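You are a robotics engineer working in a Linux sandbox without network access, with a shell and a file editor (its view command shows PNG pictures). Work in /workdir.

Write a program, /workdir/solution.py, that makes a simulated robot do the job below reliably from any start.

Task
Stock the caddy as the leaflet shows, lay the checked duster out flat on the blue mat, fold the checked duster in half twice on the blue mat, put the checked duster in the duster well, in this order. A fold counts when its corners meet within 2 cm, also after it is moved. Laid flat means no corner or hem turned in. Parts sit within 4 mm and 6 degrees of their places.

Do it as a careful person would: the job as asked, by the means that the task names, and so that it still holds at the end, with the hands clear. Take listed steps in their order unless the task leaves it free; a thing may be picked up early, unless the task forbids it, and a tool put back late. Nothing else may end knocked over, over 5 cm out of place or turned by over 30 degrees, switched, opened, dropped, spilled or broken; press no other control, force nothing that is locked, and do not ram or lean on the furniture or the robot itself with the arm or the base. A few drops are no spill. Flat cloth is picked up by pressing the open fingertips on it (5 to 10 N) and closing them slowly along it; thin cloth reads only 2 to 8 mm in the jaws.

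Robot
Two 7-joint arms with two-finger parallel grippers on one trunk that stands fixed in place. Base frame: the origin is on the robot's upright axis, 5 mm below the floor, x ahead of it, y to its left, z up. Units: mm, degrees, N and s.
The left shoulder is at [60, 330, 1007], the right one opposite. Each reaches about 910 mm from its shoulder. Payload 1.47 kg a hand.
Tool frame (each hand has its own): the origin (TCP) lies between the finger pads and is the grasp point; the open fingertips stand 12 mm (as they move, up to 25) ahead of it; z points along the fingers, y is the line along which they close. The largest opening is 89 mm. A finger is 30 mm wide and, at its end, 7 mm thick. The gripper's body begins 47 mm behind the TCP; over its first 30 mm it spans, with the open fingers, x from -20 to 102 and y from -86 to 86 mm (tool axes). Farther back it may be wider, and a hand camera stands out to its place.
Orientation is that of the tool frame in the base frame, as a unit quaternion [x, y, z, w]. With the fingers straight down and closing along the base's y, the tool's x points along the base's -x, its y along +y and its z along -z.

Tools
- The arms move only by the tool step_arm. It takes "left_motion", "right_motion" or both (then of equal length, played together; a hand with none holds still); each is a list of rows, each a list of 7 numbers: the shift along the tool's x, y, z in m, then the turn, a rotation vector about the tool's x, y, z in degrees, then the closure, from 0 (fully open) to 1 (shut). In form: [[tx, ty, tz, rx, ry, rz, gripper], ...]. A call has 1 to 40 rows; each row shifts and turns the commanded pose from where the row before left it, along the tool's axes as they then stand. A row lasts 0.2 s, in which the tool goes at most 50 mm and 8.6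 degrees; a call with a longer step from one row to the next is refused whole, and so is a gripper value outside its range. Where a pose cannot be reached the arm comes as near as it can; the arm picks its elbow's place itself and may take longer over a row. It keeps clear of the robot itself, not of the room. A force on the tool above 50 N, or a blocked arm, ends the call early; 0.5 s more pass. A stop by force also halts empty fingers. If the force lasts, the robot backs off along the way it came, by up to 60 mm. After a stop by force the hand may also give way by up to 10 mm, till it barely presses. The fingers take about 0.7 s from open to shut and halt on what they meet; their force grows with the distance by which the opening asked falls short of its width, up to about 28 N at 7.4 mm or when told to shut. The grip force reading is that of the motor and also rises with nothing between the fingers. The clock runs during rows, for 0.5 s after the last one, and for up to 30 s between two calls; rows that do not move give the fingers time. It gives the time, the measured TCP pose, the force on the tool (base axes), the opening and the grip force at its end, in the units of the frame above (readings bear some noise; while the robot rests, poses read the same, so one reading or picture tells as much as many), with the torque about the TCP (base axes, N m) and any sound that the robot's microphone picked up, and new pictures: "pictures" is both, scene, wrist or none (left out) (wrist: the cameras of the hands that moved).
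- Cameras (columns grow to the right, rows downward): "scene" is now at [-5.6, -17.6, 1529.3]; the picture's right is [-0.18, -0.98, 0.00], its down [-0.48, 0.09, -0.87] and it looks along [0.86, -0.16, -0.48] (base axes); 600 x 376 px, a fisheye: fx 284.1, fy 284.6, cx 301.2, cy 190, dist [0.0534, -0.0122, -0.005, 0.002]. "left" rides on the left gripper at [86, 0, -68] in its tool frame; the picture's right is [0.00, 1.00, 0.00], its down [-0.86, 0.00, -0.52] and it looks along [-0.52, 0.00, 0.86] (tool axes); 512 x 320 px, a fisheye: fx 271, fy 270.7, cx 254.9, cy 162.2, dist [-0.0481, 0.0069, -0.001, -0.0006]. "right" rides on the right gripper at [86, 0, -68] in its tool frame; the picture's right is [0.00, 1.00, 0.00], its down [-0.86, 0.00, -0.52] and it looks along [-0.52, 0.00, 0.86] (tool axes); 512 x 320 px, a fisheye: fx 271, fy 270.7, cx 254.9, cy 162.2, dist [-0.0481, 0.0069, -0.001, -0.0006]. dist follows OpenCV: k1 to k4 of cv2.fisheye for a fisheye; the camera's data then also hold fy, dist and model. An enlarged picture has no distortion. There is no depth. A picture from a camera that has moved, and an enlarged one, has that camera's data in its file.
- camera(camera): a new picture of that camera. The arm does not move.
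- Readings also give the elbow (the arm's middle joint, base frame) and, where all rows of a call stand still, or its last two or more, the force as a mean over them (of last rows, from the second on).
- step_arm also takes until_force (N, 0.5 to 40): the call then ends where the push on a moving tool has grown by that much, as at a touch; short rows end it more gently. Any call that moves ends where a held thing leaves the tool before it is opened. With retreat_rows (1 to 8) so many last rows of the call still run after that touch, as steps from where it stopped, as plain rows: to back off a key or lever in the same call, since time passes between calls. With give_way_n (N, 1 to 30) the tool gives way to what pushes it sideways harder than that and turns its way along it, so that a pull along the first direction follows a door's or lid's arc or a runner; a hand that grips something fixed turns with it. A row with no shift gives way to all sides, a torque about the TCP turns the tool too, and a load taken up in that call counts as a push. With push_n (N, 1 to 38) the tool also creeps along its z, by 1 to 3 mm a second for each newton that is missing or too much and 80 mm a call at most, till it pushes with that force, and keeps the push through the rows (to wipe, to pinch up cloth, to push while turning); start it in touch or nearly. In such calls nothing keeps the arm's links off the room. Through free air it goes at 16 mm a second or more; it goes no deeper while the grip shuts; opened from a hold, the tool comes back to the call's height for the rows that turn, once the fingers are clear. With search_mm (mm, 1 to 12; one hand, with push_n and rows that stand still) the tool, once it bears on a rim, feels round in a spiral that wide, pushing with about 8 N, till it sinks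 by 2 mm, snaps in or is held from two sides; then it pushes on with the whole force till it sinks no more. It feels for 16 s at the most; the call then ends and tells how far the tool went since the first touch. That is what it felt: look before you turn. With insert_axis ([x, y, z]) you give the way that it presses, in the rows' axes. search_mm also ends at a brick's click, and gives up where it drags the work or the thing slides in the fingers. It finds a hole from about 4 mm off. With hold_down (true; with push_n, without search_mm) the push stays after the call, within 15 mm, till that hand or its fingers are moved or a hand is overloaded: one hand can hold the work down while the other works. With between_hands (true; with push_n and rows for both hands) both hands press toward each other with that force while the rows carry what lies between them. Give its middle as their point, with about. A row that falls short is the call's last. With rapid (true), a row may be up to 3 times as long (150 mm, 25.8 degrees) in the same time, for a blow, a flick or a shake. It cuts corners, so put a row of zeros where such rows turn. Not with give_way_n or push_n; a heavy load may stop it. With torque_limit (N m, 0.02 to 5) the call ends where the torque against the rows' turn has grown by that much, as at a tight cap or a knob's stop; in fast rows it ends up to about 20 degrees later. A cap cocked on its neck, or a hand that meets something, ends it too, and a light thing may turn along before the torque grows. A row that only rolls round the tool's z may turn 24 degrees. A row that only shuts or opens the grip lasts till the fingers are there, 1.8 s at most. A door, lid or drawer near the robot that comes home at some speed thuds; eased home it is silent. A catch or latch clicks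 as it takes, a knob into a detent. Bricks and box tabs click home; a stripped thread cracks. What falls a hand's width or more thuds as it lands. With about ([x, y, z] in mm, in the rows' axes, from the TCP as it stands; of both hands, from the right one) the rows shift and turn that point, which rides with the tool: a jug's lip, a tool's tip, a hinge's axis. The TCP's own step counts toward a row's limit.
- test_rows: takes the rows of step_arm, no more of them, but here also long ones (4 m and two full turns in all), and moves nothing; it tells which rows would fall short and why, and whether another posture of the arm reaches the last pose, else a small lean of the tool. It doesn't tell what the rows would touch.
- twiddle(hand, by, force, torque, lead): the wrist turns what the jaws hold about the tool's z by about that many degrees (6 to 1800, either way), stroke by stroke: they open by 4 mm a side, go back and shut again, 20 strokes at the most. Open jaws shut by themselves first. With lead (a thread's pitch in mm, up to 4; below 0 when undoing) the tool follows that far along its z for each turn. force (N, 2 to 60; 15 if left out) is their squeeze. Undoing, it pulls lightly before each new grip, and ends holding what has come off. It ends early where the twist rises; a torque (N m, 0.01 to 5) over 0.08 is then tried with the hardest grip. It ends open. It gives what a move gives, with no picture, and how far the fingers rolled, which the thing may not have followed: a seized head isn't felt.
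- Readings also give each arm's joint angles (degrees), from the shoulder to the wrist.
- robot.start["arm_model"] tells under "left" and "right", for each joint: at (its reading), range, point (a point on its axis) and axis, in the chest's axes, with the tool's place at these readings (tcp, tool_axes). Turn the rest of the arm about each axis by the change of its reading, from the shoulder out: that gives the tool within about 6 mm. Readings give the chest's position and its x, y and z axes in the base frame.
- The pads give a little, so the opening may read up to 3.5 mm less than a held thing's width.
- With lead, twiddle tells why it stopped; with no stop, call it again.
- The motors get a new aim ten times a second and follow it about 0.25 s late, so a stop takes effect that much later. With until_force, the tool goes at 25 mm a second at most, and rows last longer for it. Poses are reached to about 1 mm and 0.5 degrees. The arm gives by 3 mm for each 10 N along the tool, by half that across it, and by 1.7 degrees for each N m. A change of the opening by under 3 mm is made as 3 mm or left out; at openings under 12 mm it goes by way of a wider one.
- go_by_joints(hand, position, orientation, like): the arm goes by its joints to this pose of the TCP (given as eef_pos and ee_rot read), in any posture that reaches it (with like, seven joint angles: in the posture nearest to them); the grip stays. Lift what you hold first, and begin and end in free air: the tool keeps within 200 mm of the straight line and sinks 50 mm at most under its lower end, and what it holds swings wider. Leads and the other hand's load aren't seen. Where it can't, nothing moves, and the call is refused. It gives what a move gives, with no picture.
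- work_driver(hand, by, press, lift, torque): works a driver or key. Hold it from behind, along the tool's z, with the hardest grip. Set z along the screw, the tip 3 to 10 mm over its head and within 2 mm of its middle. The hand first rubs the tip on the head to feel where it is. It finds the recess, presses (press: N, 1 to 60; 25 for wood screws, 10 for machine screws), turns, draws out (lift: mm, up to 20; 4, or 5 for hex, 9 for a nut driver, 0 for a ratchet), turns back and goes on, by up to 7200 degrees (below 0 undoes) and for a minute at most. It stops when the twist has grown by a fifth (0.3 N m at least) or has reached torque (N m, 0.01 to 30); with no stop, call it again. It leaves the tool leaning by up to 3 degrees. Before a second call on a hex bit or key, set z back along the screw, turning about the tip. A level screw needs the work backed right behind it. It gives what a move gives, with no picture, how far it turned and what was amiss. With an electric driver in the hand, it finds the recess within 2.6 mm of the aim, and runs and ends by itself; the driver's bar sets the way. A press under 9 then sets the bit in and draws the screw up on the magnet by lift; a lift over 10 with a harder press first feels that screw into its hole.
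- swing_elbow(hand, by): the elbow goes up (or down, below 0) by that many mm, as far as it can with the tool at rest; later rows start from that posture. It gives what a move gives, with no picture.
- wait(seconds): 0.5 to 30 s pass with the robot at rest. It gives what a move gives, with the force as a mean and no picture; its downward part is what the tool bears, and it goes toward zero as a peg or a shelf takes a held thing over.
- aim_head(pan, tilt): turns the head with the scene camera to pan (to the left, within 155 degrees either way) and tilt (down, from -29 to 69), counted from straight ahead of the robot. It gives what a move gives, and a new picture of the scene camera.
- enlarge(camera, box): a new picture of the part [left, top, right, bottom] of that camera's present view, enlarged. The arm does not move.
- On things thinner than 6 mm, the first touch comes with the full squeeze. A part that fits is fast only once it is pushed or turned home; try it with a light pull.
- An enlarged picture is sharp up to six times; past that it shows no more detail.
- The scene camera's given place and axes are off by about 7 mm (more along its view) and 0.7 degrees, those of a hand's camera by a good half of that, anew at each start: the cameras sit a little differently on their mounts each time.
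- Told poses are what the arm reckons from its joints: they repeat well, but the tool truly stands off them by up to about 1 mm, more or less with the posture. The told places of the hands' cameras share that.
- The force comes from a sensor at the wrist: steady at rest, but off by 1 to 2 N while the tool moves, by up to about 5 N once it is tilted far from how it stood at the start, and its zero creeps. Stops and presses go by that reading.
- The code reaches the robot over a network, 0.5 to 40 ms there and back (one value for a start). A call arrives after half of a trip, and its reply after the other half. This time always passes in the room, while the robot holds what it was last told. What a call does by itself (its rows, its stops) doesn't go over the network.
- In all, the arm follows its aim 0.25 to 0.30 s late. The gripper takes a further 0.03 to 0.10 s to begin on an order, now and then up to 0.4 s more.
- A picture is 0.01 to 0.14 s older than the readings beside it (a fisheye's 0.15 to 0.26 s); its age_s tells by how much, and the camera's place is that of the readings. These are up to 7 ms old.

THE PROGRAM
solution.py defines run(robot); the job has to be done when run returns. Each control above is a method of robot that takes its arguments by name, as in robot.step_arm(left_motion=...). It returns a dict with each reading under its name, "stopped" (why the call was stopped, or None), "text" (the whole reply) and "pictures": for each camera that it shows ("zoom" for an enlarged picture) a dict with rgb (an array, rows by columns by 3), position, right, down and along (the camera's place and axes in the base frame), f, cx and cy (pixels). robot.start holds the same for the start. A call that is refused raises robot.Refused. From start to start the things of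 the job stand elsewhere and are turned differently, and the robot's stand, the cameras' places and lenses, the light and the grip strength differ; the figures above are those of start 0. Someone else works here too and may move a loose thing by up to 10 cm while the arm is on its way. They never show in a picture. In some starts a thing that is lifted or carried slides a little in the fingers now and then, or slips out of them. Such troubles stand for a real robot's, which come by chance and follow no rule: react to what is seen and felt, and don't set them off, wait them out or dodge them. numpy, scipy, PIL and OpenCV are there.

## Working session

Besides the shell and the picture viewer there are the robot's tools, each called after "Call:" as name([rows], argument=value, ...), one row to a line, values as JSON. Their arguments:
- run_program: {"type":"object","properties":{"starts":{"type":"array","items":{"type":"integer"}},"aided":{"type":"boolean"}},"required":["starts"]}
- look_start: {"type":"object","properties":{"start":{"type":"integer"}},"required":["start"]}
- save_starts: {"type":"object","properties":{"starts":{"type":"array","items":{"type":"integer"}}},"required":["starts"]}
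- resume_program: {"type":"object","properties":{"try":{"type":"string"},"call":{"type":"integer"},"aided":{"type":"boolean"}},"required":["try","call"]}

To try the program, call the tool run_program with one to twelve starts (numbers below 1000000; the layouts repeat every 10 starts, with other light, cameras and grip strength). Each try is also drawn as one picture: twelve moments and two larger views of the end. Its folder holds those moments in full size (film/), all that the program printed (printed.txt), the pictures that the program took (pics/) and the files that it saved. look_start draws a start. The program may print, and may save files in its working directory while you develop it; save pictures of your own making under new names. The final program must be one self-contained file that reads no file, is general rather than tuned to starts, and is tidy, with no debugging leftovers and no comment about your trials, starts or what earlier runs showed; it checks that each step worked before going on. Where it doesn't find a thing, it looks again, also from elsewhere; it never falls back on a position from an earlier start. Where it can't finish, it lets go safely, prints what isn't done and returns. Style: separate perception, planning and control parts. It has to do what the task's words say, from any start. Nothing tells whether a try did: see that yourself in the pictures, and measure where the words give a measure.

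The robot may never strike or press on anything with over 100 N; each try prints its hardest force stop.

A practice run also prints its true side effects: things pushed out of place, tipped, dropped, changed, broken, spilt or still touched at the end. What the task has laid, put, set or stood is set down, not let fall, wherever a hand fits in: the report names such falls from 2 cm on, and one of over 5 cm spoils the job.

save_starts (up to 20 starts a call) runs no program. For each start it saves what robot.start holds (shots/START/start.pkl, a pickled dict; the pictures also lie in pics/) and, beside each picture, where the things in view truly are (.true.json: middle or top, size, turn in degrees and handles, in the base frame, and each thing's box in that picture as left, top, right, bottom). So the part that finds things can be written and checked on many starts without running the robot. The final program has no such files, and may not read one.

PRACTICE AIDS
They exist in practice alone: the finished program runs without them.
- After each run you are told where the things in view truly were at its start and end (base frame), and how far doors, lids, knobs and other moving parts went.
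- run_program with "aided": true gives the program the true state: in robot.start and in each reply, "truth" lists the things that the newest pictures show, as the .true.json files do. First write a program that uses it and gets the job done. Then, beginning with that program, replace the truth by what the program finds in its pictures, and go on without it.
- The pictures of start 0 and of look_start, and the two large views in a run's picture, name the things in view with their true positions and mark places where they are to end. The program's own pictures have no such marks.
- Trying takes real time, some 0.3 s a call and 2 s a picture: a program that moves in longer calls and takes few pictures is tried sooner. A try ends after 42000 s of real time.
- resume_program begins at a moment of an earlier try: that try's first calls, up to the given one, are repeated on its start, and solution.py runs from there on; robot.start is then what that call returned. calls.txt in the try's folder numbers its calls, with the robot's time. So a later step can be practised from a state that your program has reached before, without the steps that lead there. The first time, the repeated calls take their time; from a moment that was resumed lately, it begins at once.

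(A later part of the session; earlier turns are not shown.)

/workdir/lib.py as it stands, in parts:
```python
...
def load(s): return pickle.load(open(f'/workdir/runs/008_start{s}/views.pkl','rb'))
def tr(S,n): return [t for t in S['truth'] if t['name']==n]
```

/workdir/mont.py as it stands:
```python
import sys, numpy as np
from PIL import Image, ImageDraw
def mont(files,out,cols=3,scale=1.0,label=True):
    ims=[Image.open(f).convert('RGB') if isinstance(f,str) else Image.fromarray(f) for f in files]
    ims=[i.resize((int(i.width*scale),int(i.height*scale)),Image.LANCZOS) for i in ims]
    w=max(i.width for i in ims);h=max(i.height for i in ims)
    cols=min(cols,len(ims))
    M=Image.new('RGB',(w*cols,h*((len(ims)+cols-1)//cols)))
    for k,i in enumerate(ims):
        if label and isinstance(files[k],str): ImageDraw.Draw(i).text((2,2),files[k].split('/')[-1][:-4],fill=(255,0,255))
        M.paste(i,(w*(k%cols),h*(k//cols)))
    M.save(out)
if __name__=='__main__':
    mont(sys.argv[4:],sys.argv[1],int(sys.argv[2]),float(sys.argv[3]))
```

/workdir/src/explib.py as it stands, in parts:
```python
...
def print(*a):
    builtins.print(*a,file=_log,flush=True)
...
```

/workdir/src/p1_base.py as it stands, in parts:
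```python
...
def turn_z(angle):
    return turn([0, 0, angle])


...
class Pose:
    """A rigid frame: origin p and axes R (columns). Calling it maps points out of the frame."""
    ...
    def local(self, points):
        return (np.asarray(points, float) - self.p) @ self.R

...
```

```bash
cd /workdir && cat lib.py src/explib.py; cat tmp/p.py; cat tmp/m3.py; tail -60 solution.py; ls runs tmp shots
```

```text
import glob,pickle,time,sys
for _f in sorted(glob.glob('/workdir/src/p[0-9]*.py')): exec(compile(open(_f).read(),_f,'exec'))
from mont import mont
np.set_printoptions(precision=2,suppress=True,linewidth=170)
def load(s): return pickle.load(open(f'/workdir/runs/008_start{s}/views.pkl','rb'))
def tr(S,n): return [t for t in S['truth'] if t['name']==n]
import numpy as np, pickle, time, cv2
from scipy.spatial.transform import Rotation as Rot, Slerp

def orient(o):
    """o = (yaw, tx, ty): tool x heading, lean of fingers toward +x, +y in degrees."""
    return Rot.from_rotvec([o[2], -o[1], 0], degrees=True) * Rot.from_euler('z', o[0], degrees=True) * Rot.from_quat([1, 0, 0, 0])

def project(pic, P):
    d = np.asarray(P, float) - pic['position']
    x, y, z = d @ pic['right'], d @ pic['down'], d @ pic['along']
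    if pic.get('model') == 'fisheye':
        r = np.hypot(x, y) + 1e-9; t = np.arctan2(r, z); k = pic['dist']
        td = t * (1 + k[0]*t**2 + k[1]*t**4 + k[2]*t**6 + k[3]*t**8)
        return np.stack([pic['cx'] + pic['f']*td*x/r, pic['cy'] + pic['fy']*td*y/r], -1)
    return np.stack([pic['cx'] + pic['f']*x/z, pic['cy'] + pic['f']*y/z], -1)

class Ctl:
    def __init__(s, robot):
        s.r = robot; s.last = robot.start
        s.p = {h: np.array(robot.start[h+'_eef_pos'], float) for h in ('left','right')}
        s.o = {}
        for h in s.p:
            R=Rot.from_quat(robot.start[h+'_ee_rot']); z=R.apply([0,0,1])
            a=np.degrees(np.arccos(min(1,-z[2]))); n=np.hypot(z[0],z[1])+1e-9
            tx,ty=a*z[0]/n,a*z[1]/n
            x=(Rot.from_rotvec([ty,-tx,0],degrees=True).inv()*R).apply([1,0,0])
            yaw=np.degrees(np.arctan2(x[1],x[0]))
            j=robot.start[h+'_joint angles'][6]
            guess = (j-30) if h=='left' else -(j-30)
            yaw += 360*np.round((guess-yaw)/360)
            s.o[h]=np.array([yaw,tx,ty])
        s.g = {h: (1.0 if robot.start[h+'_grip_force']>5 else 1-robot.start[h+'_opening']/89) for h in s.p}
        s.g = {h: float(np.clip(v,0,1)) for h,v in s.g.items()}
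    def rows(s, h, p, o, n):
        p0,o0 = s.p[h], s.o[h]
        out=[]; pp,Rp=p0,orient(o0)
        for i in range(1,n+1):
            pi = p0+(p-p0)*i/n; Ri = orient(o0+(o-o0)*i/n)
            out.append([*(Rp.inv().apply(pi-pp)/1000), *(Rp.inv()*Ri).as_rotvec(degrees=True), s.g[h]])
            pp,Rp=pi,Ri
        s.p[h],s.o[h]=p,o
        return [[float(v) for v in r] for r in out]
    def move(s, step=40, turn=7.5, quiet=False, **kw):
        tg={}
        for h in ('left','right'):
            if h in kw:
                p,o=kw.pop(h)
                tg[h]=(s.p[h] if p is None else np.array(p,float), s.o[h] if o is None else np.array(o,float))
        n=int(max(max(1,np.ceil(np.linalg.norm(p-s.p[h])/step),np.ceil((abs(o[0]-s.o[h][0])+np.linalg.norm((o-s.o[h])[1:]))/turn)) for h,(p,o) in tg.items()))
        rows={h:s.rows(h,p,o,n) for h,(p,o) in tg.items()}
        for i in range(0,n,40):
            s.last=s.r.step_arm(**{h+'_motion':v[i:i+40] for h,v in rows.items()},**kw)
            if s.last['stopped']: break
        for h in tg:
            if not quiet: s.say(h)
            if s.last['stopped']: s.p[h]=np.array(s.last[h+'_eef_pos'])
        return s.last
    def say(s,h):
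        L=s.last
        print(L['time'],h,s.p[h].round(1),s.o[h].round(),'->',L[h+'_eef_pos'],'dR %.1f'%np.degrees((orient(s.o[h]).inv()*Rot.from_quat(L[h+'_ee_rot'])).magnitude()),'F',L[h+'_ft_force'],'op',L[h+'_opening'],L[h+'_grip_force'],'j',np.round(L[h+'_joint angles']),L['stopped'])
    def grip(s,h,opening,n=1,**kw):
        g=float(np.clip(1-opening/89,0,1))
        s.last=s.r.step_arm(**{h+'_motion':[[0,0,0,0,0,0,float(s.g[h]+(g-s.g[h])*(i+1)/n)] for i in range(n)]},**kw)
        s.g[h]=g; s.say(h)
        return s.last
    def zoom(s,cam,pic,P,half):
        u=project(pic,P)
        H,W=pic['rgb'].shape[:2]
        return s.r.enlarge(camera=cam,box=[int(max(0,u[0]-half)),int(max(0,u[1]-half)),int(min(W,u[0]+half)),int(min(H,u[1]+half))])
def thing(r,name):
    return [t for t in r['truth'] if t['name']==name]
import builtins
_log=open('log.txt','w')
def print(*a):
    builtins.print(*a,file=_log,flush=True)
def corners(r):
    t=thing(r,'checked duster')
    if not t: return None
    print('   corners',t[0]['own_corners'],t[0]['lies_open'],t[0]['top_z'])
    return np.array(t[0]['own_corners'])
def pinch(c,h,push=6,n=8):
    g0=c.g[h]
    rows=[[0,0,0,0,0,0,g0]]*5+[[0,0,0,0,0,0,float(g0+(1-g0)*(i+1)/n)] for i in range(n)]+[[0,0,0,0,0,0,1.0]]*2
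    c.last=c.r.step_arm(**{h+'_motion':rows},push_n=push); c.g[h]=1.0
    c.say(h); c.p[h]=np.array(c.last[h+'_eef_pos'])
import sys; sys.path.insert(0,'/workdir')
from lib import *
ims=[]
for s in range(10):
    S=load(s); t=time.time(); w=tr(S,'duster well')[0]; caddy=Pose(w['top'],turn_z(w['yaw']+90)); m=tr(S,'blue mat')[0]; mat=Pose(m['top'],turn_z(m['yaw']+90))
    vs=[View(p) for p in S['tiles']]; wh=white_point(vs[1]); [v.balance(wh) for v in vs]
    v=vs[1]
    f=match_model(v,CADDY,'green',Pose([700,200,755]),(300,500),(0,),range(-15,16,2))
    f,sup=fit_model(v,f,CADDY_RIMS,prior=(30,30,3,5))
    P=np.vstack([b.corners() for b in CADDY]); u=v.project(f(P))
    def r(x): v.correct(x); return (v.project(caddy(P))-u).ravel()
    x=solve(r,np.zeros(6),(7,7,10,.7,.7,.7),1000); [q.correct(x) for q in vs]
    others=[b.placed(caddy) for b in CADDY+[STAND]+CLEATS]
    out=f'{s} {sup:.2f} '
    for part in PARTS:
        res=[search_part(part,v,caddy,v.on_level([300,300],caddy.p[2]+40),280,others) for v in vs]
        sc,pose=max(res,key=lambda r:r[0])
        T=min([t for t in S['truth'] if 'tilt' in t],key=lambda t:norm(pose.p-t['centre']))
        out+=f"| {part.name[:5]} {sc:.2f} ({max([0]+[a for a,b in res if b is not None and norm(b.p-pose.p)>30]):.2f}) e{norm(pose.p-T['centre']):.1f} t{np.degrees(np.arccos(pose.R[2,2])):.0f}/{T['tilt']} "
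    print(out,round(time.time()-t))
import sys; sys.path.insert(0,'/workdir')
from lib import *
q=vec(-2,52,214.5,26.2,60.2,3.6,23.3,222,29.6,-68,137,35.5,29.6,42,138,119,45,12)
def model(q):
    sx0,pitch,sy,sa,sb,st,sh,wi,wh,bx,by,bs,bh,tx,ty,ta,tb,th=q
    return [Rim((0,0,wh),(wi,wi),'green'),Rim((bx,by,bh),(bs,bs),'bright'),Rim((tx,ty,th),(ta,tb),'bright'),Rim((tx,ty,th),(ta-2*st,tb-2*st),'bright',-1),
      *(Rim((sx0+(k-1.5)*pitch,sy,sh),sz,'bright',sg) for k in range(4) for sz,sg in (((sa+2*st,sb+2*st),1),((sa,sb),-1)))]
R=pickle.load(open('tmp/cal2.pkl','rb')); N=len(q)
D=[]
for s in range(10):
    S=load(s); w=tr(S,'duster well')[0]
    D.append(dict(vs=[View(p,white=R[s][3]) for p in S['left']],f=Pose(w['top'],turn_z(w['yaw']+90)),x=np.r_[R[s][0],R[s][1]-w['top'],heading(R[s][2][:,0])-90-w['yaw']]))
def pts(rim,L): return np.array(rim.centre)+L*[*rim.size,0]
for it,reach in enumerate((4,3,3,2,2)):
    M=model(q)
    for d in D:
        for v in d['vs']: v.correct(d['x'][:6])
        d['o']=[]
        for v in d['vs']:
            O=[Outline(v,d['f'].slid(d['x'][6:]),[r],reach) for r in M]
            d['o'].append(([(o.points-r.centre)/[*r.size,1] for o,r in zip(O,M)],np.vstack([o.found for o in O]),np.vstack([o.normals for o in O])))
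    def res1(d,x,M):
        f=d['f'].slid(x[6:]); out=[]
        for v,(L,fo,n) in zip(d['vs'],d['o']):
            v.correct(x[:6]); out.append(((v.project(f(np.vstack([pts(r,l) for r,l in zip(M,L)])))-fo)*n).sum(1))
        return np.concatenate(out)
    def res(X):
        M=model(q+X[:N]); return np.concatenate([res1(d,X[N+10*k:N+10+10*k],M) for k,d in enumerate(D)])
    X=solve(res,np.r_[np.zeros(N),np.concatenate([d['x'] for d in D])],[2]*N+[5,5,5,.6,.6,.6,.5,.5,.5,.3]*10,reach,2)
    r=res(X); q=q+X[:N]
    for k,d in enumerate(D): d['x']=X[N+10*k:N+10+10*k]
    print(reach,np.median(abs(r)).round(2),q)
for d in D: print(d['x'])
pickle.dump([(d['x'][:6],d['f'].slid(d['x'][6:]).p,d['f'].slid(d['x'][6:]).R,R[s][3]) for s,d in enumerate(D)],open('tmp/cal3.pkl','wb'))
        p0,o0 = s.p[h], s.o[h]
        out=[]; pp,Rp=p0,orient(o0)
        for i in range(1,n+1):
            pi = p0+(p-p0)*i/n; Ri = orient(o0+(o-o0)*i/n)
            out.append([*(Rp.inv().apply(pi-pp)/1000), *(Rp.inv()*Ri).as_rotvec(degrees=True), s.g[h]])
            pp,Rp=pi,Ri
        s.p[h],s.o[h]=p,o
        return [[float(v) for v in r] for r in out]
    def move(s, step=40, turn=7.5, quiet=False, **kw):
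        tg={}
        for h in ('left','right'):
            if h in kw:
                p,o=kw.pop(h)
                tg[h]=(s.p[h] if p is None else np.array(p,float), s.o[h] if o is None else np.array(o,float))
        n=int(max(max(1,np.ceil(np.linalg.norm(p-s.p[h])/step),np.ceil((abs(o[0]-s.o[h][0])+np.linalg.norm((o-s.o[h])[1:]))/turn)) for h,(p,o) in tg.items()))
        rows={h:s.rows(h,p,o,n) for h,(p,o) in tg.items()}
        for i in range(0,n,40):
            s.last=s.r.step_arm(**{h+'_motion':v[i:i+40] for h,v in rows.items()},**kw)
            if s.last['stopped']: break
        for h in tg:
            if not quiet: s.say(h)
            if s.last['stopped']: s.p[h]=np.array(s.last[h+'_eef_pos'])
        return s.last
    def say(s,h):
        L=s.last
        print(L['time'],h,s.p[h].round(1),s.o[h].round(),'->',L[h+'_eef_pos'],'dR %.1f'%np.degrees((orient(s.o[h]).inv()*Rot.from_quat(L[h+'_ee_rot'])).magnitude()),'F',L[h+'_ft_force'],'op',L[h+'_opening'],L[h+'_grip_force'],'j',np.round(L[h+'_joint angles']),L['stopped'])
    def grip(s,h,opening,n=1,**kw):
        g=float(np.clip(1-opening/89,0,1))
        s.last=s.r.step_arm(**{h+'_motion':[[0,0,0,0,0,0,float(s.g[h]+(g-s.g[h])*(i+1)/n)] for i in range(n)]},**kw)
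        s.g[h]=g; s.say(h)
        return s.last
    def zoom(s,cam,pic,P,half):
        u=project(pic,P)
        H,W=pic['rgb'].shape[:2]
        return s.r.enlarge(camera=cam,box=[int(max(0,u[0]-half)),int(max(0,u[1]-half)),int(min(W,u[0]+half)),int(min(H,u[1]+half))])
def thing(r,name):
    return [t for t in r['truth'] if t['name']==name]
import builtins
_log=open('log.txt','w')
def print(*a):
    builtins.print(*a,file=_log,flush=True)
def corners(r):
    t=thing(r,'checked duster')
    if not t: return None
    print('   corners',t[0]['own_corners'],t[0]['lies_open'],t[0]['top_z'])
    return np.array(t[0]['own_corners'])
def pinch(c,h,push=6,n=8):
    g0=c.g[h]
    rows=[[0,0,0,0,0,0,g0]]*5+[[0,0,0,0,0,0,float(g0+(1-g0)*(i+1)/n)] for i in range(n)]+[[0,0,0,0,0,0,1.0]]*2
    c.last=c.r.step_arm(**{h+'_motion':rows},push_n=push); c.g[h]=1.0
    c.say(h); c.p[h]=np.array(c.last[h+'_eef_pos'])

def run(robot):
    c=Ctl(robot)
    c.move(left=([480,60,1060],[90,0,-59]),right=([480,-240,980],[-90,0,0]))
    G=[]
    for op in (89,70,45,20,0):
        c.grip('right',op); G.append((robot.enlarge(camera='left',box=[156,62,356,262])['pictures']['zoom'],c.last['right_eef_pos'],c.last['right_ee_rot']))
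    c.move(right=(None,[0,0,0]));G.append((robot.enlarge(camera='left',box=[156,62,356,262])['pictures']['zoom'],c.last['right_eef_pos'],c.last['right_ee_rot']))
    pickle.dump(G,open('grip.pkl','wb'))
runs:
002_start1
003_start0
004_start0
004_start4
004_start8
004_start9
005_start4
006_start4
007_start0
007_start1
007_start3
007_start5
007_start8
007_start9
008_start0
008_start1
008_start2
008_start3
008_start4
008_start5
008_start6
008_start7
008_start8
008_start9
009_start0

shots:
0
1
10
11
12
13
14
15
16
17
18
19
2
3
4
5
6
7
8
9

tmp:
a.png
b.png
c.py
cal.pkl
cal2.pkl
cal3.pkl
g.py
m.py
m2.py
m3.py
o.py
p.py
scenes.png
v.py
```

```bash
cd /workdir && ls runs/008_start4 runs/008_start4/pics runs/007_start0 runs/007_start0/pics shots/4 shots/4/pics; python3 -c "
from lib import *
import cv2
S=load(4)
print(S.keys())
for t in S['truth']: print(t)
ims=[p['rgb'] for p in S['tiles']]
cv2.imwrite('tmp/a.png',np.hstack(ims)[...,::-1])
ims=[p['rgb'] for p in S['left']+S['right']]
cv2.imwrite('tmp/b.png',np.vstack([np.hstack(ims[:4]),np.hstack(ims[4:])])[...,::-1])
"
```

```text
runs/007_start0:
calls.txt
film
film.png
log.txt
pics
printed.txt
solution.py

runs/007_start0/pics:
000_left.json
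000_left.png
000_right.json
000_right.png
000_scene.json
000_scene.png
003_scene.json
003_scene.png
006_right.json
006_right.png
010_right.json
010_right.png
013_zoom.json
013_zoom.png
021_zoom.json
021_zoom.png

runs/008_start4:
calls.txt
film
film.png
log.txt
pics
printed.txt
solution.py
views.pkl

runs/008_start4/pics:
000_left.json
000_left.png
000_right.json
000_right.png
000_scene.json
000_scene.png
003_scene.json
003_scene.png
004_zoom.json
004_zoom.png
005_zoom.json
005_zoom.png
006_zoom.json
006_zoom.png
008_zoom.json
008_zoom.png
009_zoom.json
009_zoom.png
012_zoom.json
012_zoom.png
013_zoom.json
013_zoom.png
016_zoom.json
016_zoom.png
017_zoom.json
017_zoom.png
019_zoom.json
019_zoom.png
020_zoom.json
020_zoom.png

shots/4:
pics
start.pkl

shots/4/pics:
000_left.json
000_left.png
000_left.true.json
000_right.json
000_right.png
000_right.true.json
000_scene.json
000_scene.png
000_scene.true.json
dict_keys(['head', 'truth', 'tiles', 'left', 'right'])
{'name': 'chalk carton', 'centre': [520.0, 564.0, 801.0], 'size': [58.0, 24.0, 85.0], 'yaw': 79.0, 'tilt': 0, 'foot_top_z': [758.0, 843.0]}
{'name': 'chalk carton', 'centre': [561.0, 451.0, 801.0], 'size': [58.0, 24.0, 85.0], 'yaw': -90.0, 'tilt': 0, 'foot_top_z': [758.0, 843.0]}
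{'name': 'chalk carton', 'centre': [553.0, 174.0, 801.0], 'size': [58.0, 24.0, 85.0], 'yaw': 165.0, 'tilt': 0, 'foot_top_z': [758.0, 843.0]}
{'name': 'chalk carton', 'centre': [562.0, 275.0, 801.0], 'size': [58.0, 24.0, 85.0], 'yaw': -90.0, 'tilt': 0, 'foot_top_z': [758.0, 843.0]}
{'name': 'board rubber', 'centre': [626.0, 75.0, 776.0], 'size': [36.0, 110.0, 36.0], 'yaw': 177.0, 'tilt': 11, 'foot_top_z': [747.0, 804.0]}
{'name': 'chalk holder', 'centre': [716.0, 105.0, 810.0], 'size': [16.0, 16.0, 104.0], 'yaw': -90.0, 'tilt': 0, 'foot_top_z': [758.0, 862.0]}
{'name': 'checked duster', 'centre': [763.0, -196.0, 764.0], 'corners': [[765.0, -95.0, 757.0], [671.0, -176.0, 763.0], [776.0, -339.0, 753.0], [853.0, -241.0, 763.0]], 'top_z': 803.0, 'own_corners': [[747.0, -144.0, 748.0], [671.0, -176.0, 763.0], [808.0, -312.0, 748.0], [799.0, -149.0, 753.0]], 'lies_open': 0.29}
{'name': 'blue mat', 'top': [705.0, -169.0, 747.0], 'size': [480.0, 380.0], 'yaw': -90.0}
{'name': 'duster well', 'top': [735.0, 260.0, 763.0], 'size': [210.0, 210.0], 'yaw': -90.0}
{'name': 'blackboard caddy', 'centre': [735.0, 331.0, 776.0], 'size': [364.0, 222.0, 35.0], 'yaw': -90.0, 'tilt': 0, 'foot_top_z': [758.0, 793.0]}
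{'name': 'caddy kit board', 'centre': [687.0, 331.0, 765.0], 'size': [500.0, 340.0, 35.0], 'yaw': -90.0, 'tilt': 0, 'foot_top_z': [747.0, 782.0]}
{'name': 'school t-shirt', 'centre': [976.0, 278.0, 783.0], 'corners': [[1014.0, 363.0, 758.0], [867.0, 345.0, 751.0], [948.0, 177.0, 753.0], [1079.0, 215.0, 755.0]], 'top_z': 875.0, 'own_corners': [[896.0, 282.0, 749.0], [971.0, 300.0, 749.0], [993.0, 179.0, 748.0], [915.0, 350.0, 750.0]], 'lies_open': 0.17, 'neck': [1068.0, 225.0, 749.0]}
{'name': 'blackboard set leaflet', 'centre': [1027.0, -139.0, 880.0], 'size': [420.0, 193.0, 265.0], 'yaw': -80.0, 'tilt': 0, 'foot_top_z': [747.0, 1013.0]}
```

View /workdir/tmp/a.png

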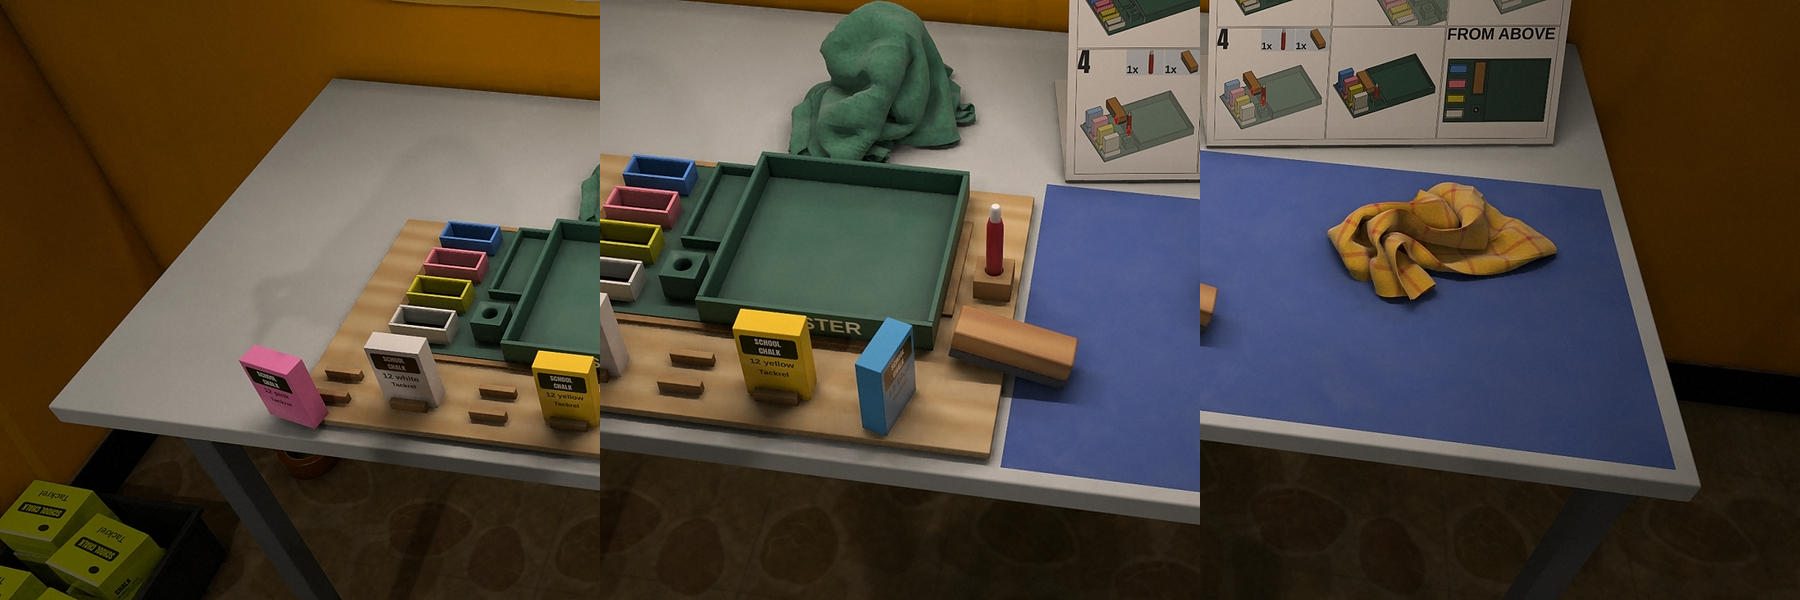

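View /workdir/tmp/b.png

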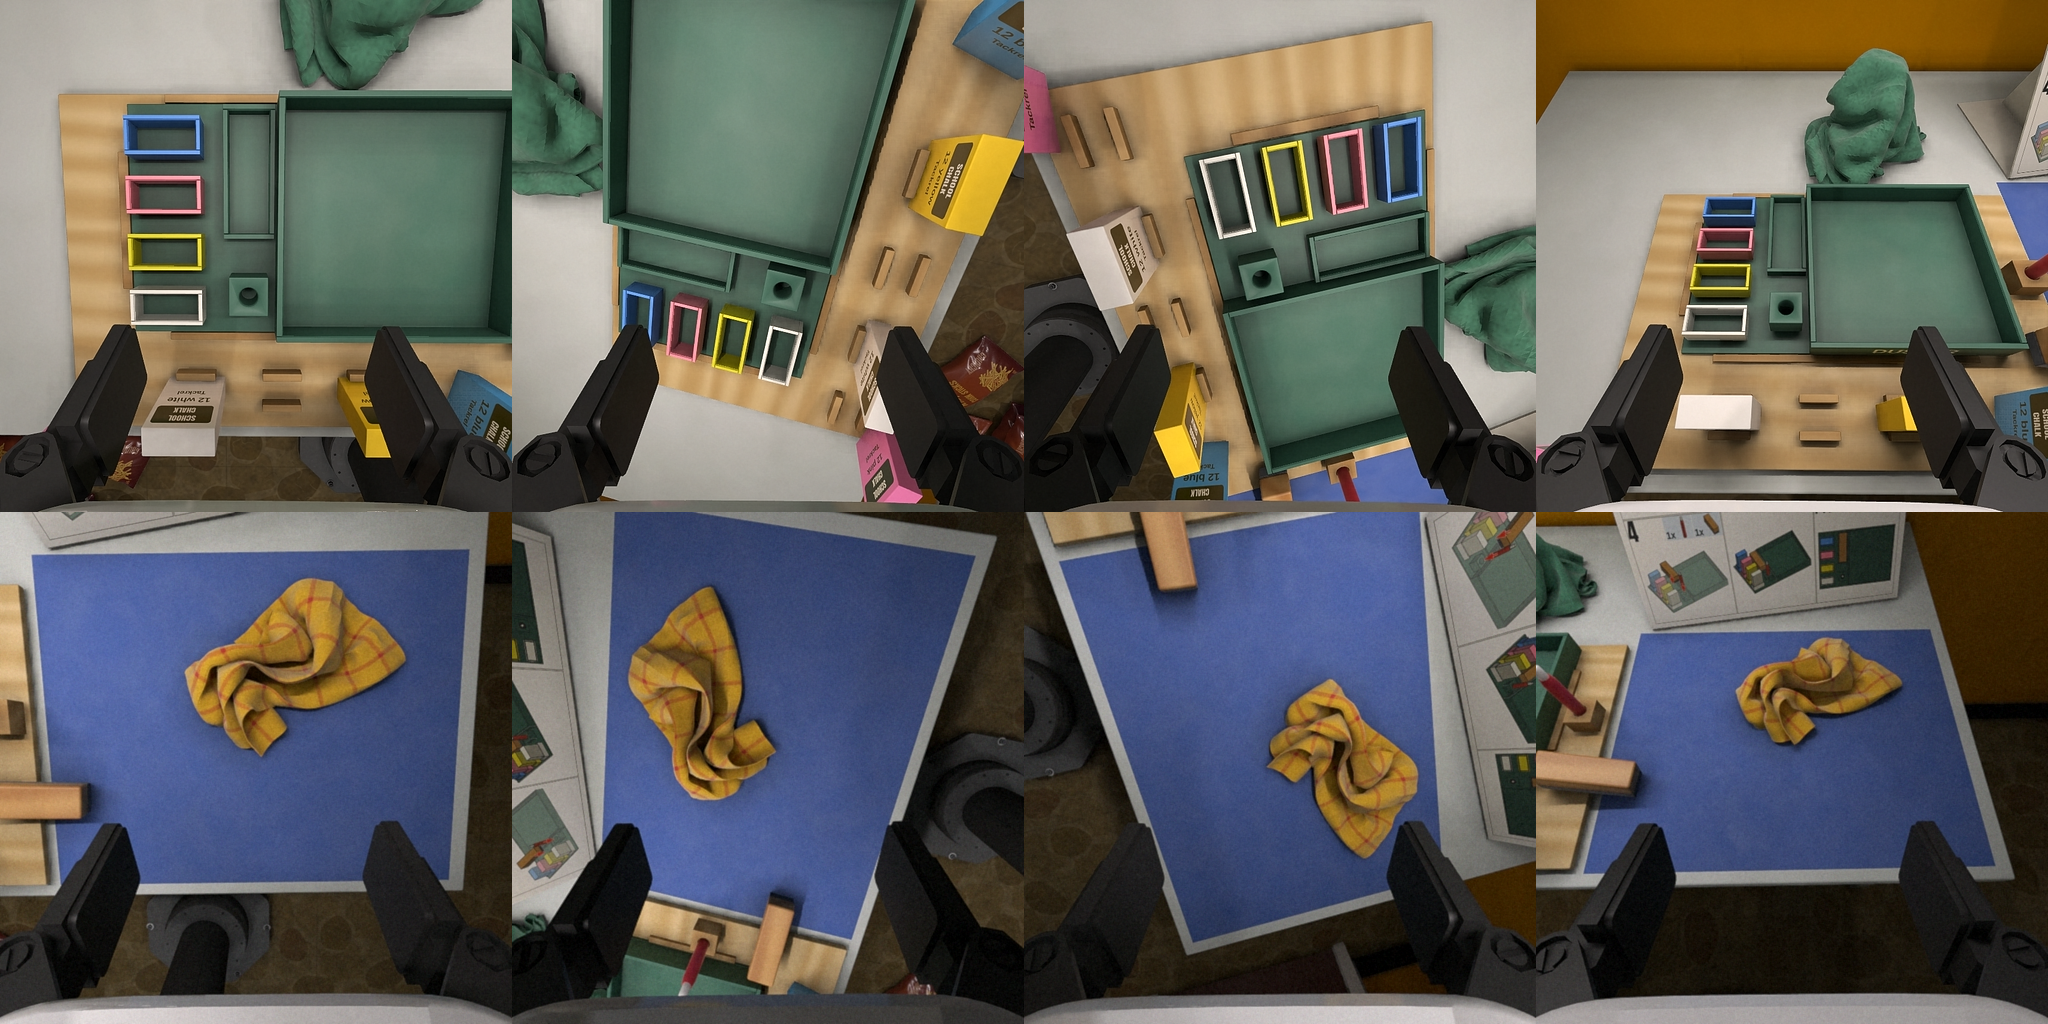

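```bash
cd /workdir && cat tmp/c.py; tail -32 runs/008_start4/solution.py; cat mont.py; python3 -c "
from lib import *
for s in range(10):
    S=load(s); w=tr(S,'duster well')[0]; m=tr(S,'blue mat')[0]; d=tr(S,'checked duster')[0]; l=tr(S,'blackboard set leaflet')[0]
    c=Pose(w['top'],turn_z(w['yaw']+90)); M=Pose(m['top'],turn_z(m['yaw']+90))
    print(s,w['top'],w['yaw']+90,m['top'],m['yaw']+90,'mat in caddy',c.local(m['top']),'heap',M.local(d['centre'])[:2],'leaf',M.local(l['centre'])[:2],l['yaw']-m['yaw'])
print({k:v for k,v in S['head'].items() if k!='rgb'})
"
```

```text
import sys; sys.path.insert(0,'/workdir')
from lib import *
R={}
for s in range(10):
    S=load(s); t=time.time()
    v=View(S['tiles'][1]); wh=white_point(v); v.balance(wh)
    f=match_model(v,CADDY,'green',Pose([700,200,755]),(300,500),(0,),range(-15,16,3))
    f,sup=fit_model(v,f,CADDY,'green',prior=(30,30,3,5))
    w=tr(S,'duster well')[0]
    print(s,'head',f.p-w['top'],round(f.yaw-90-w['yaw'],1),round(sup,2),wh,round(time.time()-t,1))
    vs=[View(p) for p in S['left']]; wl=white_point(vs[0]); fr=[]
    for v in vs:
        v.balance(wl)
        g=match_model(v,CADDY,'green',f,(200,340),(-16,-8,0,8,16),(-2,0,2))
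        g,sup=fit_model(v,g,CADDY,'green'); fr.append(g)
    m,g,sup=calibrate(vs,fr+fr[:1],CADDY,'green')
    print('   left',m,g.p-w['top'],round(g.yaw-90-w['yaw'],1),round(sup,2),wl,round(time.time()-t,1))
    R[s]=(m,g.p,g.R,wl,wh)
pickle.dump(R,open('tmp/cal.pkl','wb'))
    t=thing(r,'checked duster')
    if not t: return None
    print('   corners',t[0]['own_corners'],t[0]['lies_open'],t[0]['top_z'])
    return np.array(t[0]['own_corners'])
def pinch(c,h,push=6,n=8):
    g0=c.g[h]
    rows=[[0,0,0,0,0,0,g0]]*5+[[0,0,0,0,0,0,float(g0+(1-g0)*(i+1)/n)] for i in range(n)]+[[0,0,0,0,0,0,1.0]]*2
    c.last=c.r.step_arm(**{h+'_motion':rows},push_n=push); c.g[h]=1.0
    c.say(h); c.p[h]=np.array(c.last[h+'_eef_pos'])

def run(robot):
    c=Ctl(robot); S={}
    c.move(left=([330,620,1100],[0,0,0]),right=([330,-560,1100],[0,0,0]))
    r=robot.aim_head(pan=8,tilt=48)
    pic=r['pictures']['scene']; S['head']=pic; S['truth']=r['truth']
    w=np.array(thing(r,'duster well')[0]['top']); m=np.array(thing(r,'blue mat')[0]['top'])
    S['tiles']=[c.zoom('scene',pic,[660,y,770],75)['pictures']['zoom'] for y in (560,170,-240)]
    S['left']=[];S['right']=[]
    for (p,o),(q,oq) in zip((([-60,130,200],[0,25,0]),([-70,90,200],[-80,10,-10]),([-70,170,200],[80,10,10]),([-170,130,230],[0,60,0])),
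                   (([-60,0,260],[0,25,0]),([-50,-20,280],[-80,10,-15]),([-50,20,280],[80,10,15]),([-220,0,260],[0,55,0]))):
        c.move(left=(w+p,o),right=(m+q,oq))
        for h in ('left','right'):
            r=robot.enlarge(camera=h,box=[96,0,416,320]); S[h].append(r['pictures']['zoom'])
            S['truth']+= [t for t in r['truth'] if t['name'] not in [u['name'] for u in S['truth']]]
    pickle.dump(S,open('views.pkl','wb'))
    if abs(m[1]+257)<1.5 and m[0]>700:
        c.move(left=([480,120,1000],[90,0,-121]),right=([480,-200,980],[-90,0,0]))
        G=[]
        for op in (89,70,45,20,0):
            c.grip('right',op); G.append((robot.enlarge(camera='left',box=[156,62,356,262])['pictures']['zoom'],c.last['right_eef_pos'],c.last['right_ee_rot']))
        c.move(right=(None,[0,0,0]));G.append((robot.enlarge(camera='left',box=[156,62,356,262])['pictures']['zoom'],c.last['right_eef_pos'],c.last['right_ee_rot']))
        pickle.dump(G,open('grip.pkl','wb'))
import sys, numpy as np
from PIL import Image, ImageDraw
def mont(files,out,cols=3,scale=1.0,label=True):
    ims=[Image.open(f).convert('RGB') if isinstance(f,str) else Image.fromarray(f) for f in files]
    ims=[i.resize((int(i.width*scale),int(i.height*scale)),Image.LANCZOS) for i in ims]
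    w=max(i.width for i in ims);h=max(i.height for i in ims)
    cols=min(cols,len(ims))
    M=Image.new('RGB',(w*cols,h*((len(ims)+cols-1)//cols)))
    for k,i in enumerate(ims):
        if label and isinstance(files[k],str): ImageDraw.Draw(i).text((2,2),files[k].split('/')[-1][:-4],fill=(255,0,255))
        M.paste(i,(w*(k%cols),h*(k//cols)))
    M.save(out)
if __name__=='__main__':
    mont(sys.argv[4:],sys.argv[1],int(sys.argv[2]),float(sys.argv[3]))
0 [747.0, 172.0, 761.0] 1.0 [723.0, -257.0, 745.0] 1.0 mat in caddy [ -31.48 -428.52  -16.  ] heap [ -1.23 -12.98] leaf [251.98  -3.4 ] 6.0
1 [744.0, 169.0, 748.0] -5.0 [672.0, -255.0, 732.0] -5.0 mat in caddy [ -34.77 -428.66  -16.  ] heap [ -9.86 -24.95] leaf [278.77   3.31] -9.0
2 [720.0, 196.0, 762.0] 2.0 [699.0, -234.0, 746.0] 2.0 mat in caddy [ -35.99 -429.01  -16.  ] heap [ 69.54 -14.44] leaf [272.24 -26.52] 4.0
3 [711.0, 202.0, 761.0] 2.0 [691.0, -228.0, 745.0] 2.0 mat in caddy [ -34.99 -429.04  -16.  ] heap [63.14  2.8 ] leaf [329.15  -1.49] -15.0
4 [735.0, 260.0, 763.0] 0.0 [705.0, -169.0, 747.0] 0.0 mat in caddy [ -30. -429.  -16.] heap [ 58. -27.] leaf [322.  30.] 10.0
5 [698.0, 306.0, 755.0] 5.0 [700.0, -124.0, 739.0] 5.0 mat in caddy [ -35.48 -428.54  -16.  ] heap [ 62.15 -12.46] leaf [284.4   72.49] -5.0
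6 [730.0, 128.0, 749.0] 2.0 [711.0, -302.0, 733.0] 2.0 mat in caddy [ -34.   -429.07  -16.  ] heap [-11.54  13.41] leaf [303.09  -2.58] 2.0
7 [719.0, 328.0, 748.0] 4.0 [719.0, -102.0, 732.0] 4.0 mat in caddy [ -30.   -428.95  -16.  ] heap [-14.59  -8.  ] leaf [313.78  43.22] -13.0
8 [720.0, 131.0, 760.0] 0.0 [684.0, -298.0, 744.0] 0.0 mat in caddy [ -36. -429.  -16.] heap [ 32. -43.] leaf [318. 100.] 7.0
9 [715.0, 366.0, 751.0] 4.0 [714.0, -64.0, 735.0] 4.0 mat in caddy [ -30.99 -428.88  -16.  ] heap [ 73.09 -44.21] leaf [329.67  41.1 ] 3.0
{'position': array([ -18.8,   12. , 1498.5]), 'right': array([ 0.14, -0.99,  0.  ]), 'down': array([-0.74, -0.11, -0.67]), 'along': array([ 0.66,  0.09, -0.74]), 'f': 284.1, 'cx': 301.2, 'cy': 190.0, 'fy': 284.6, 'dist': array([ 0.05, -0.01, -0.01,  0.  ]), 'model': 'fisheye', 'age_s': 0.213}
```

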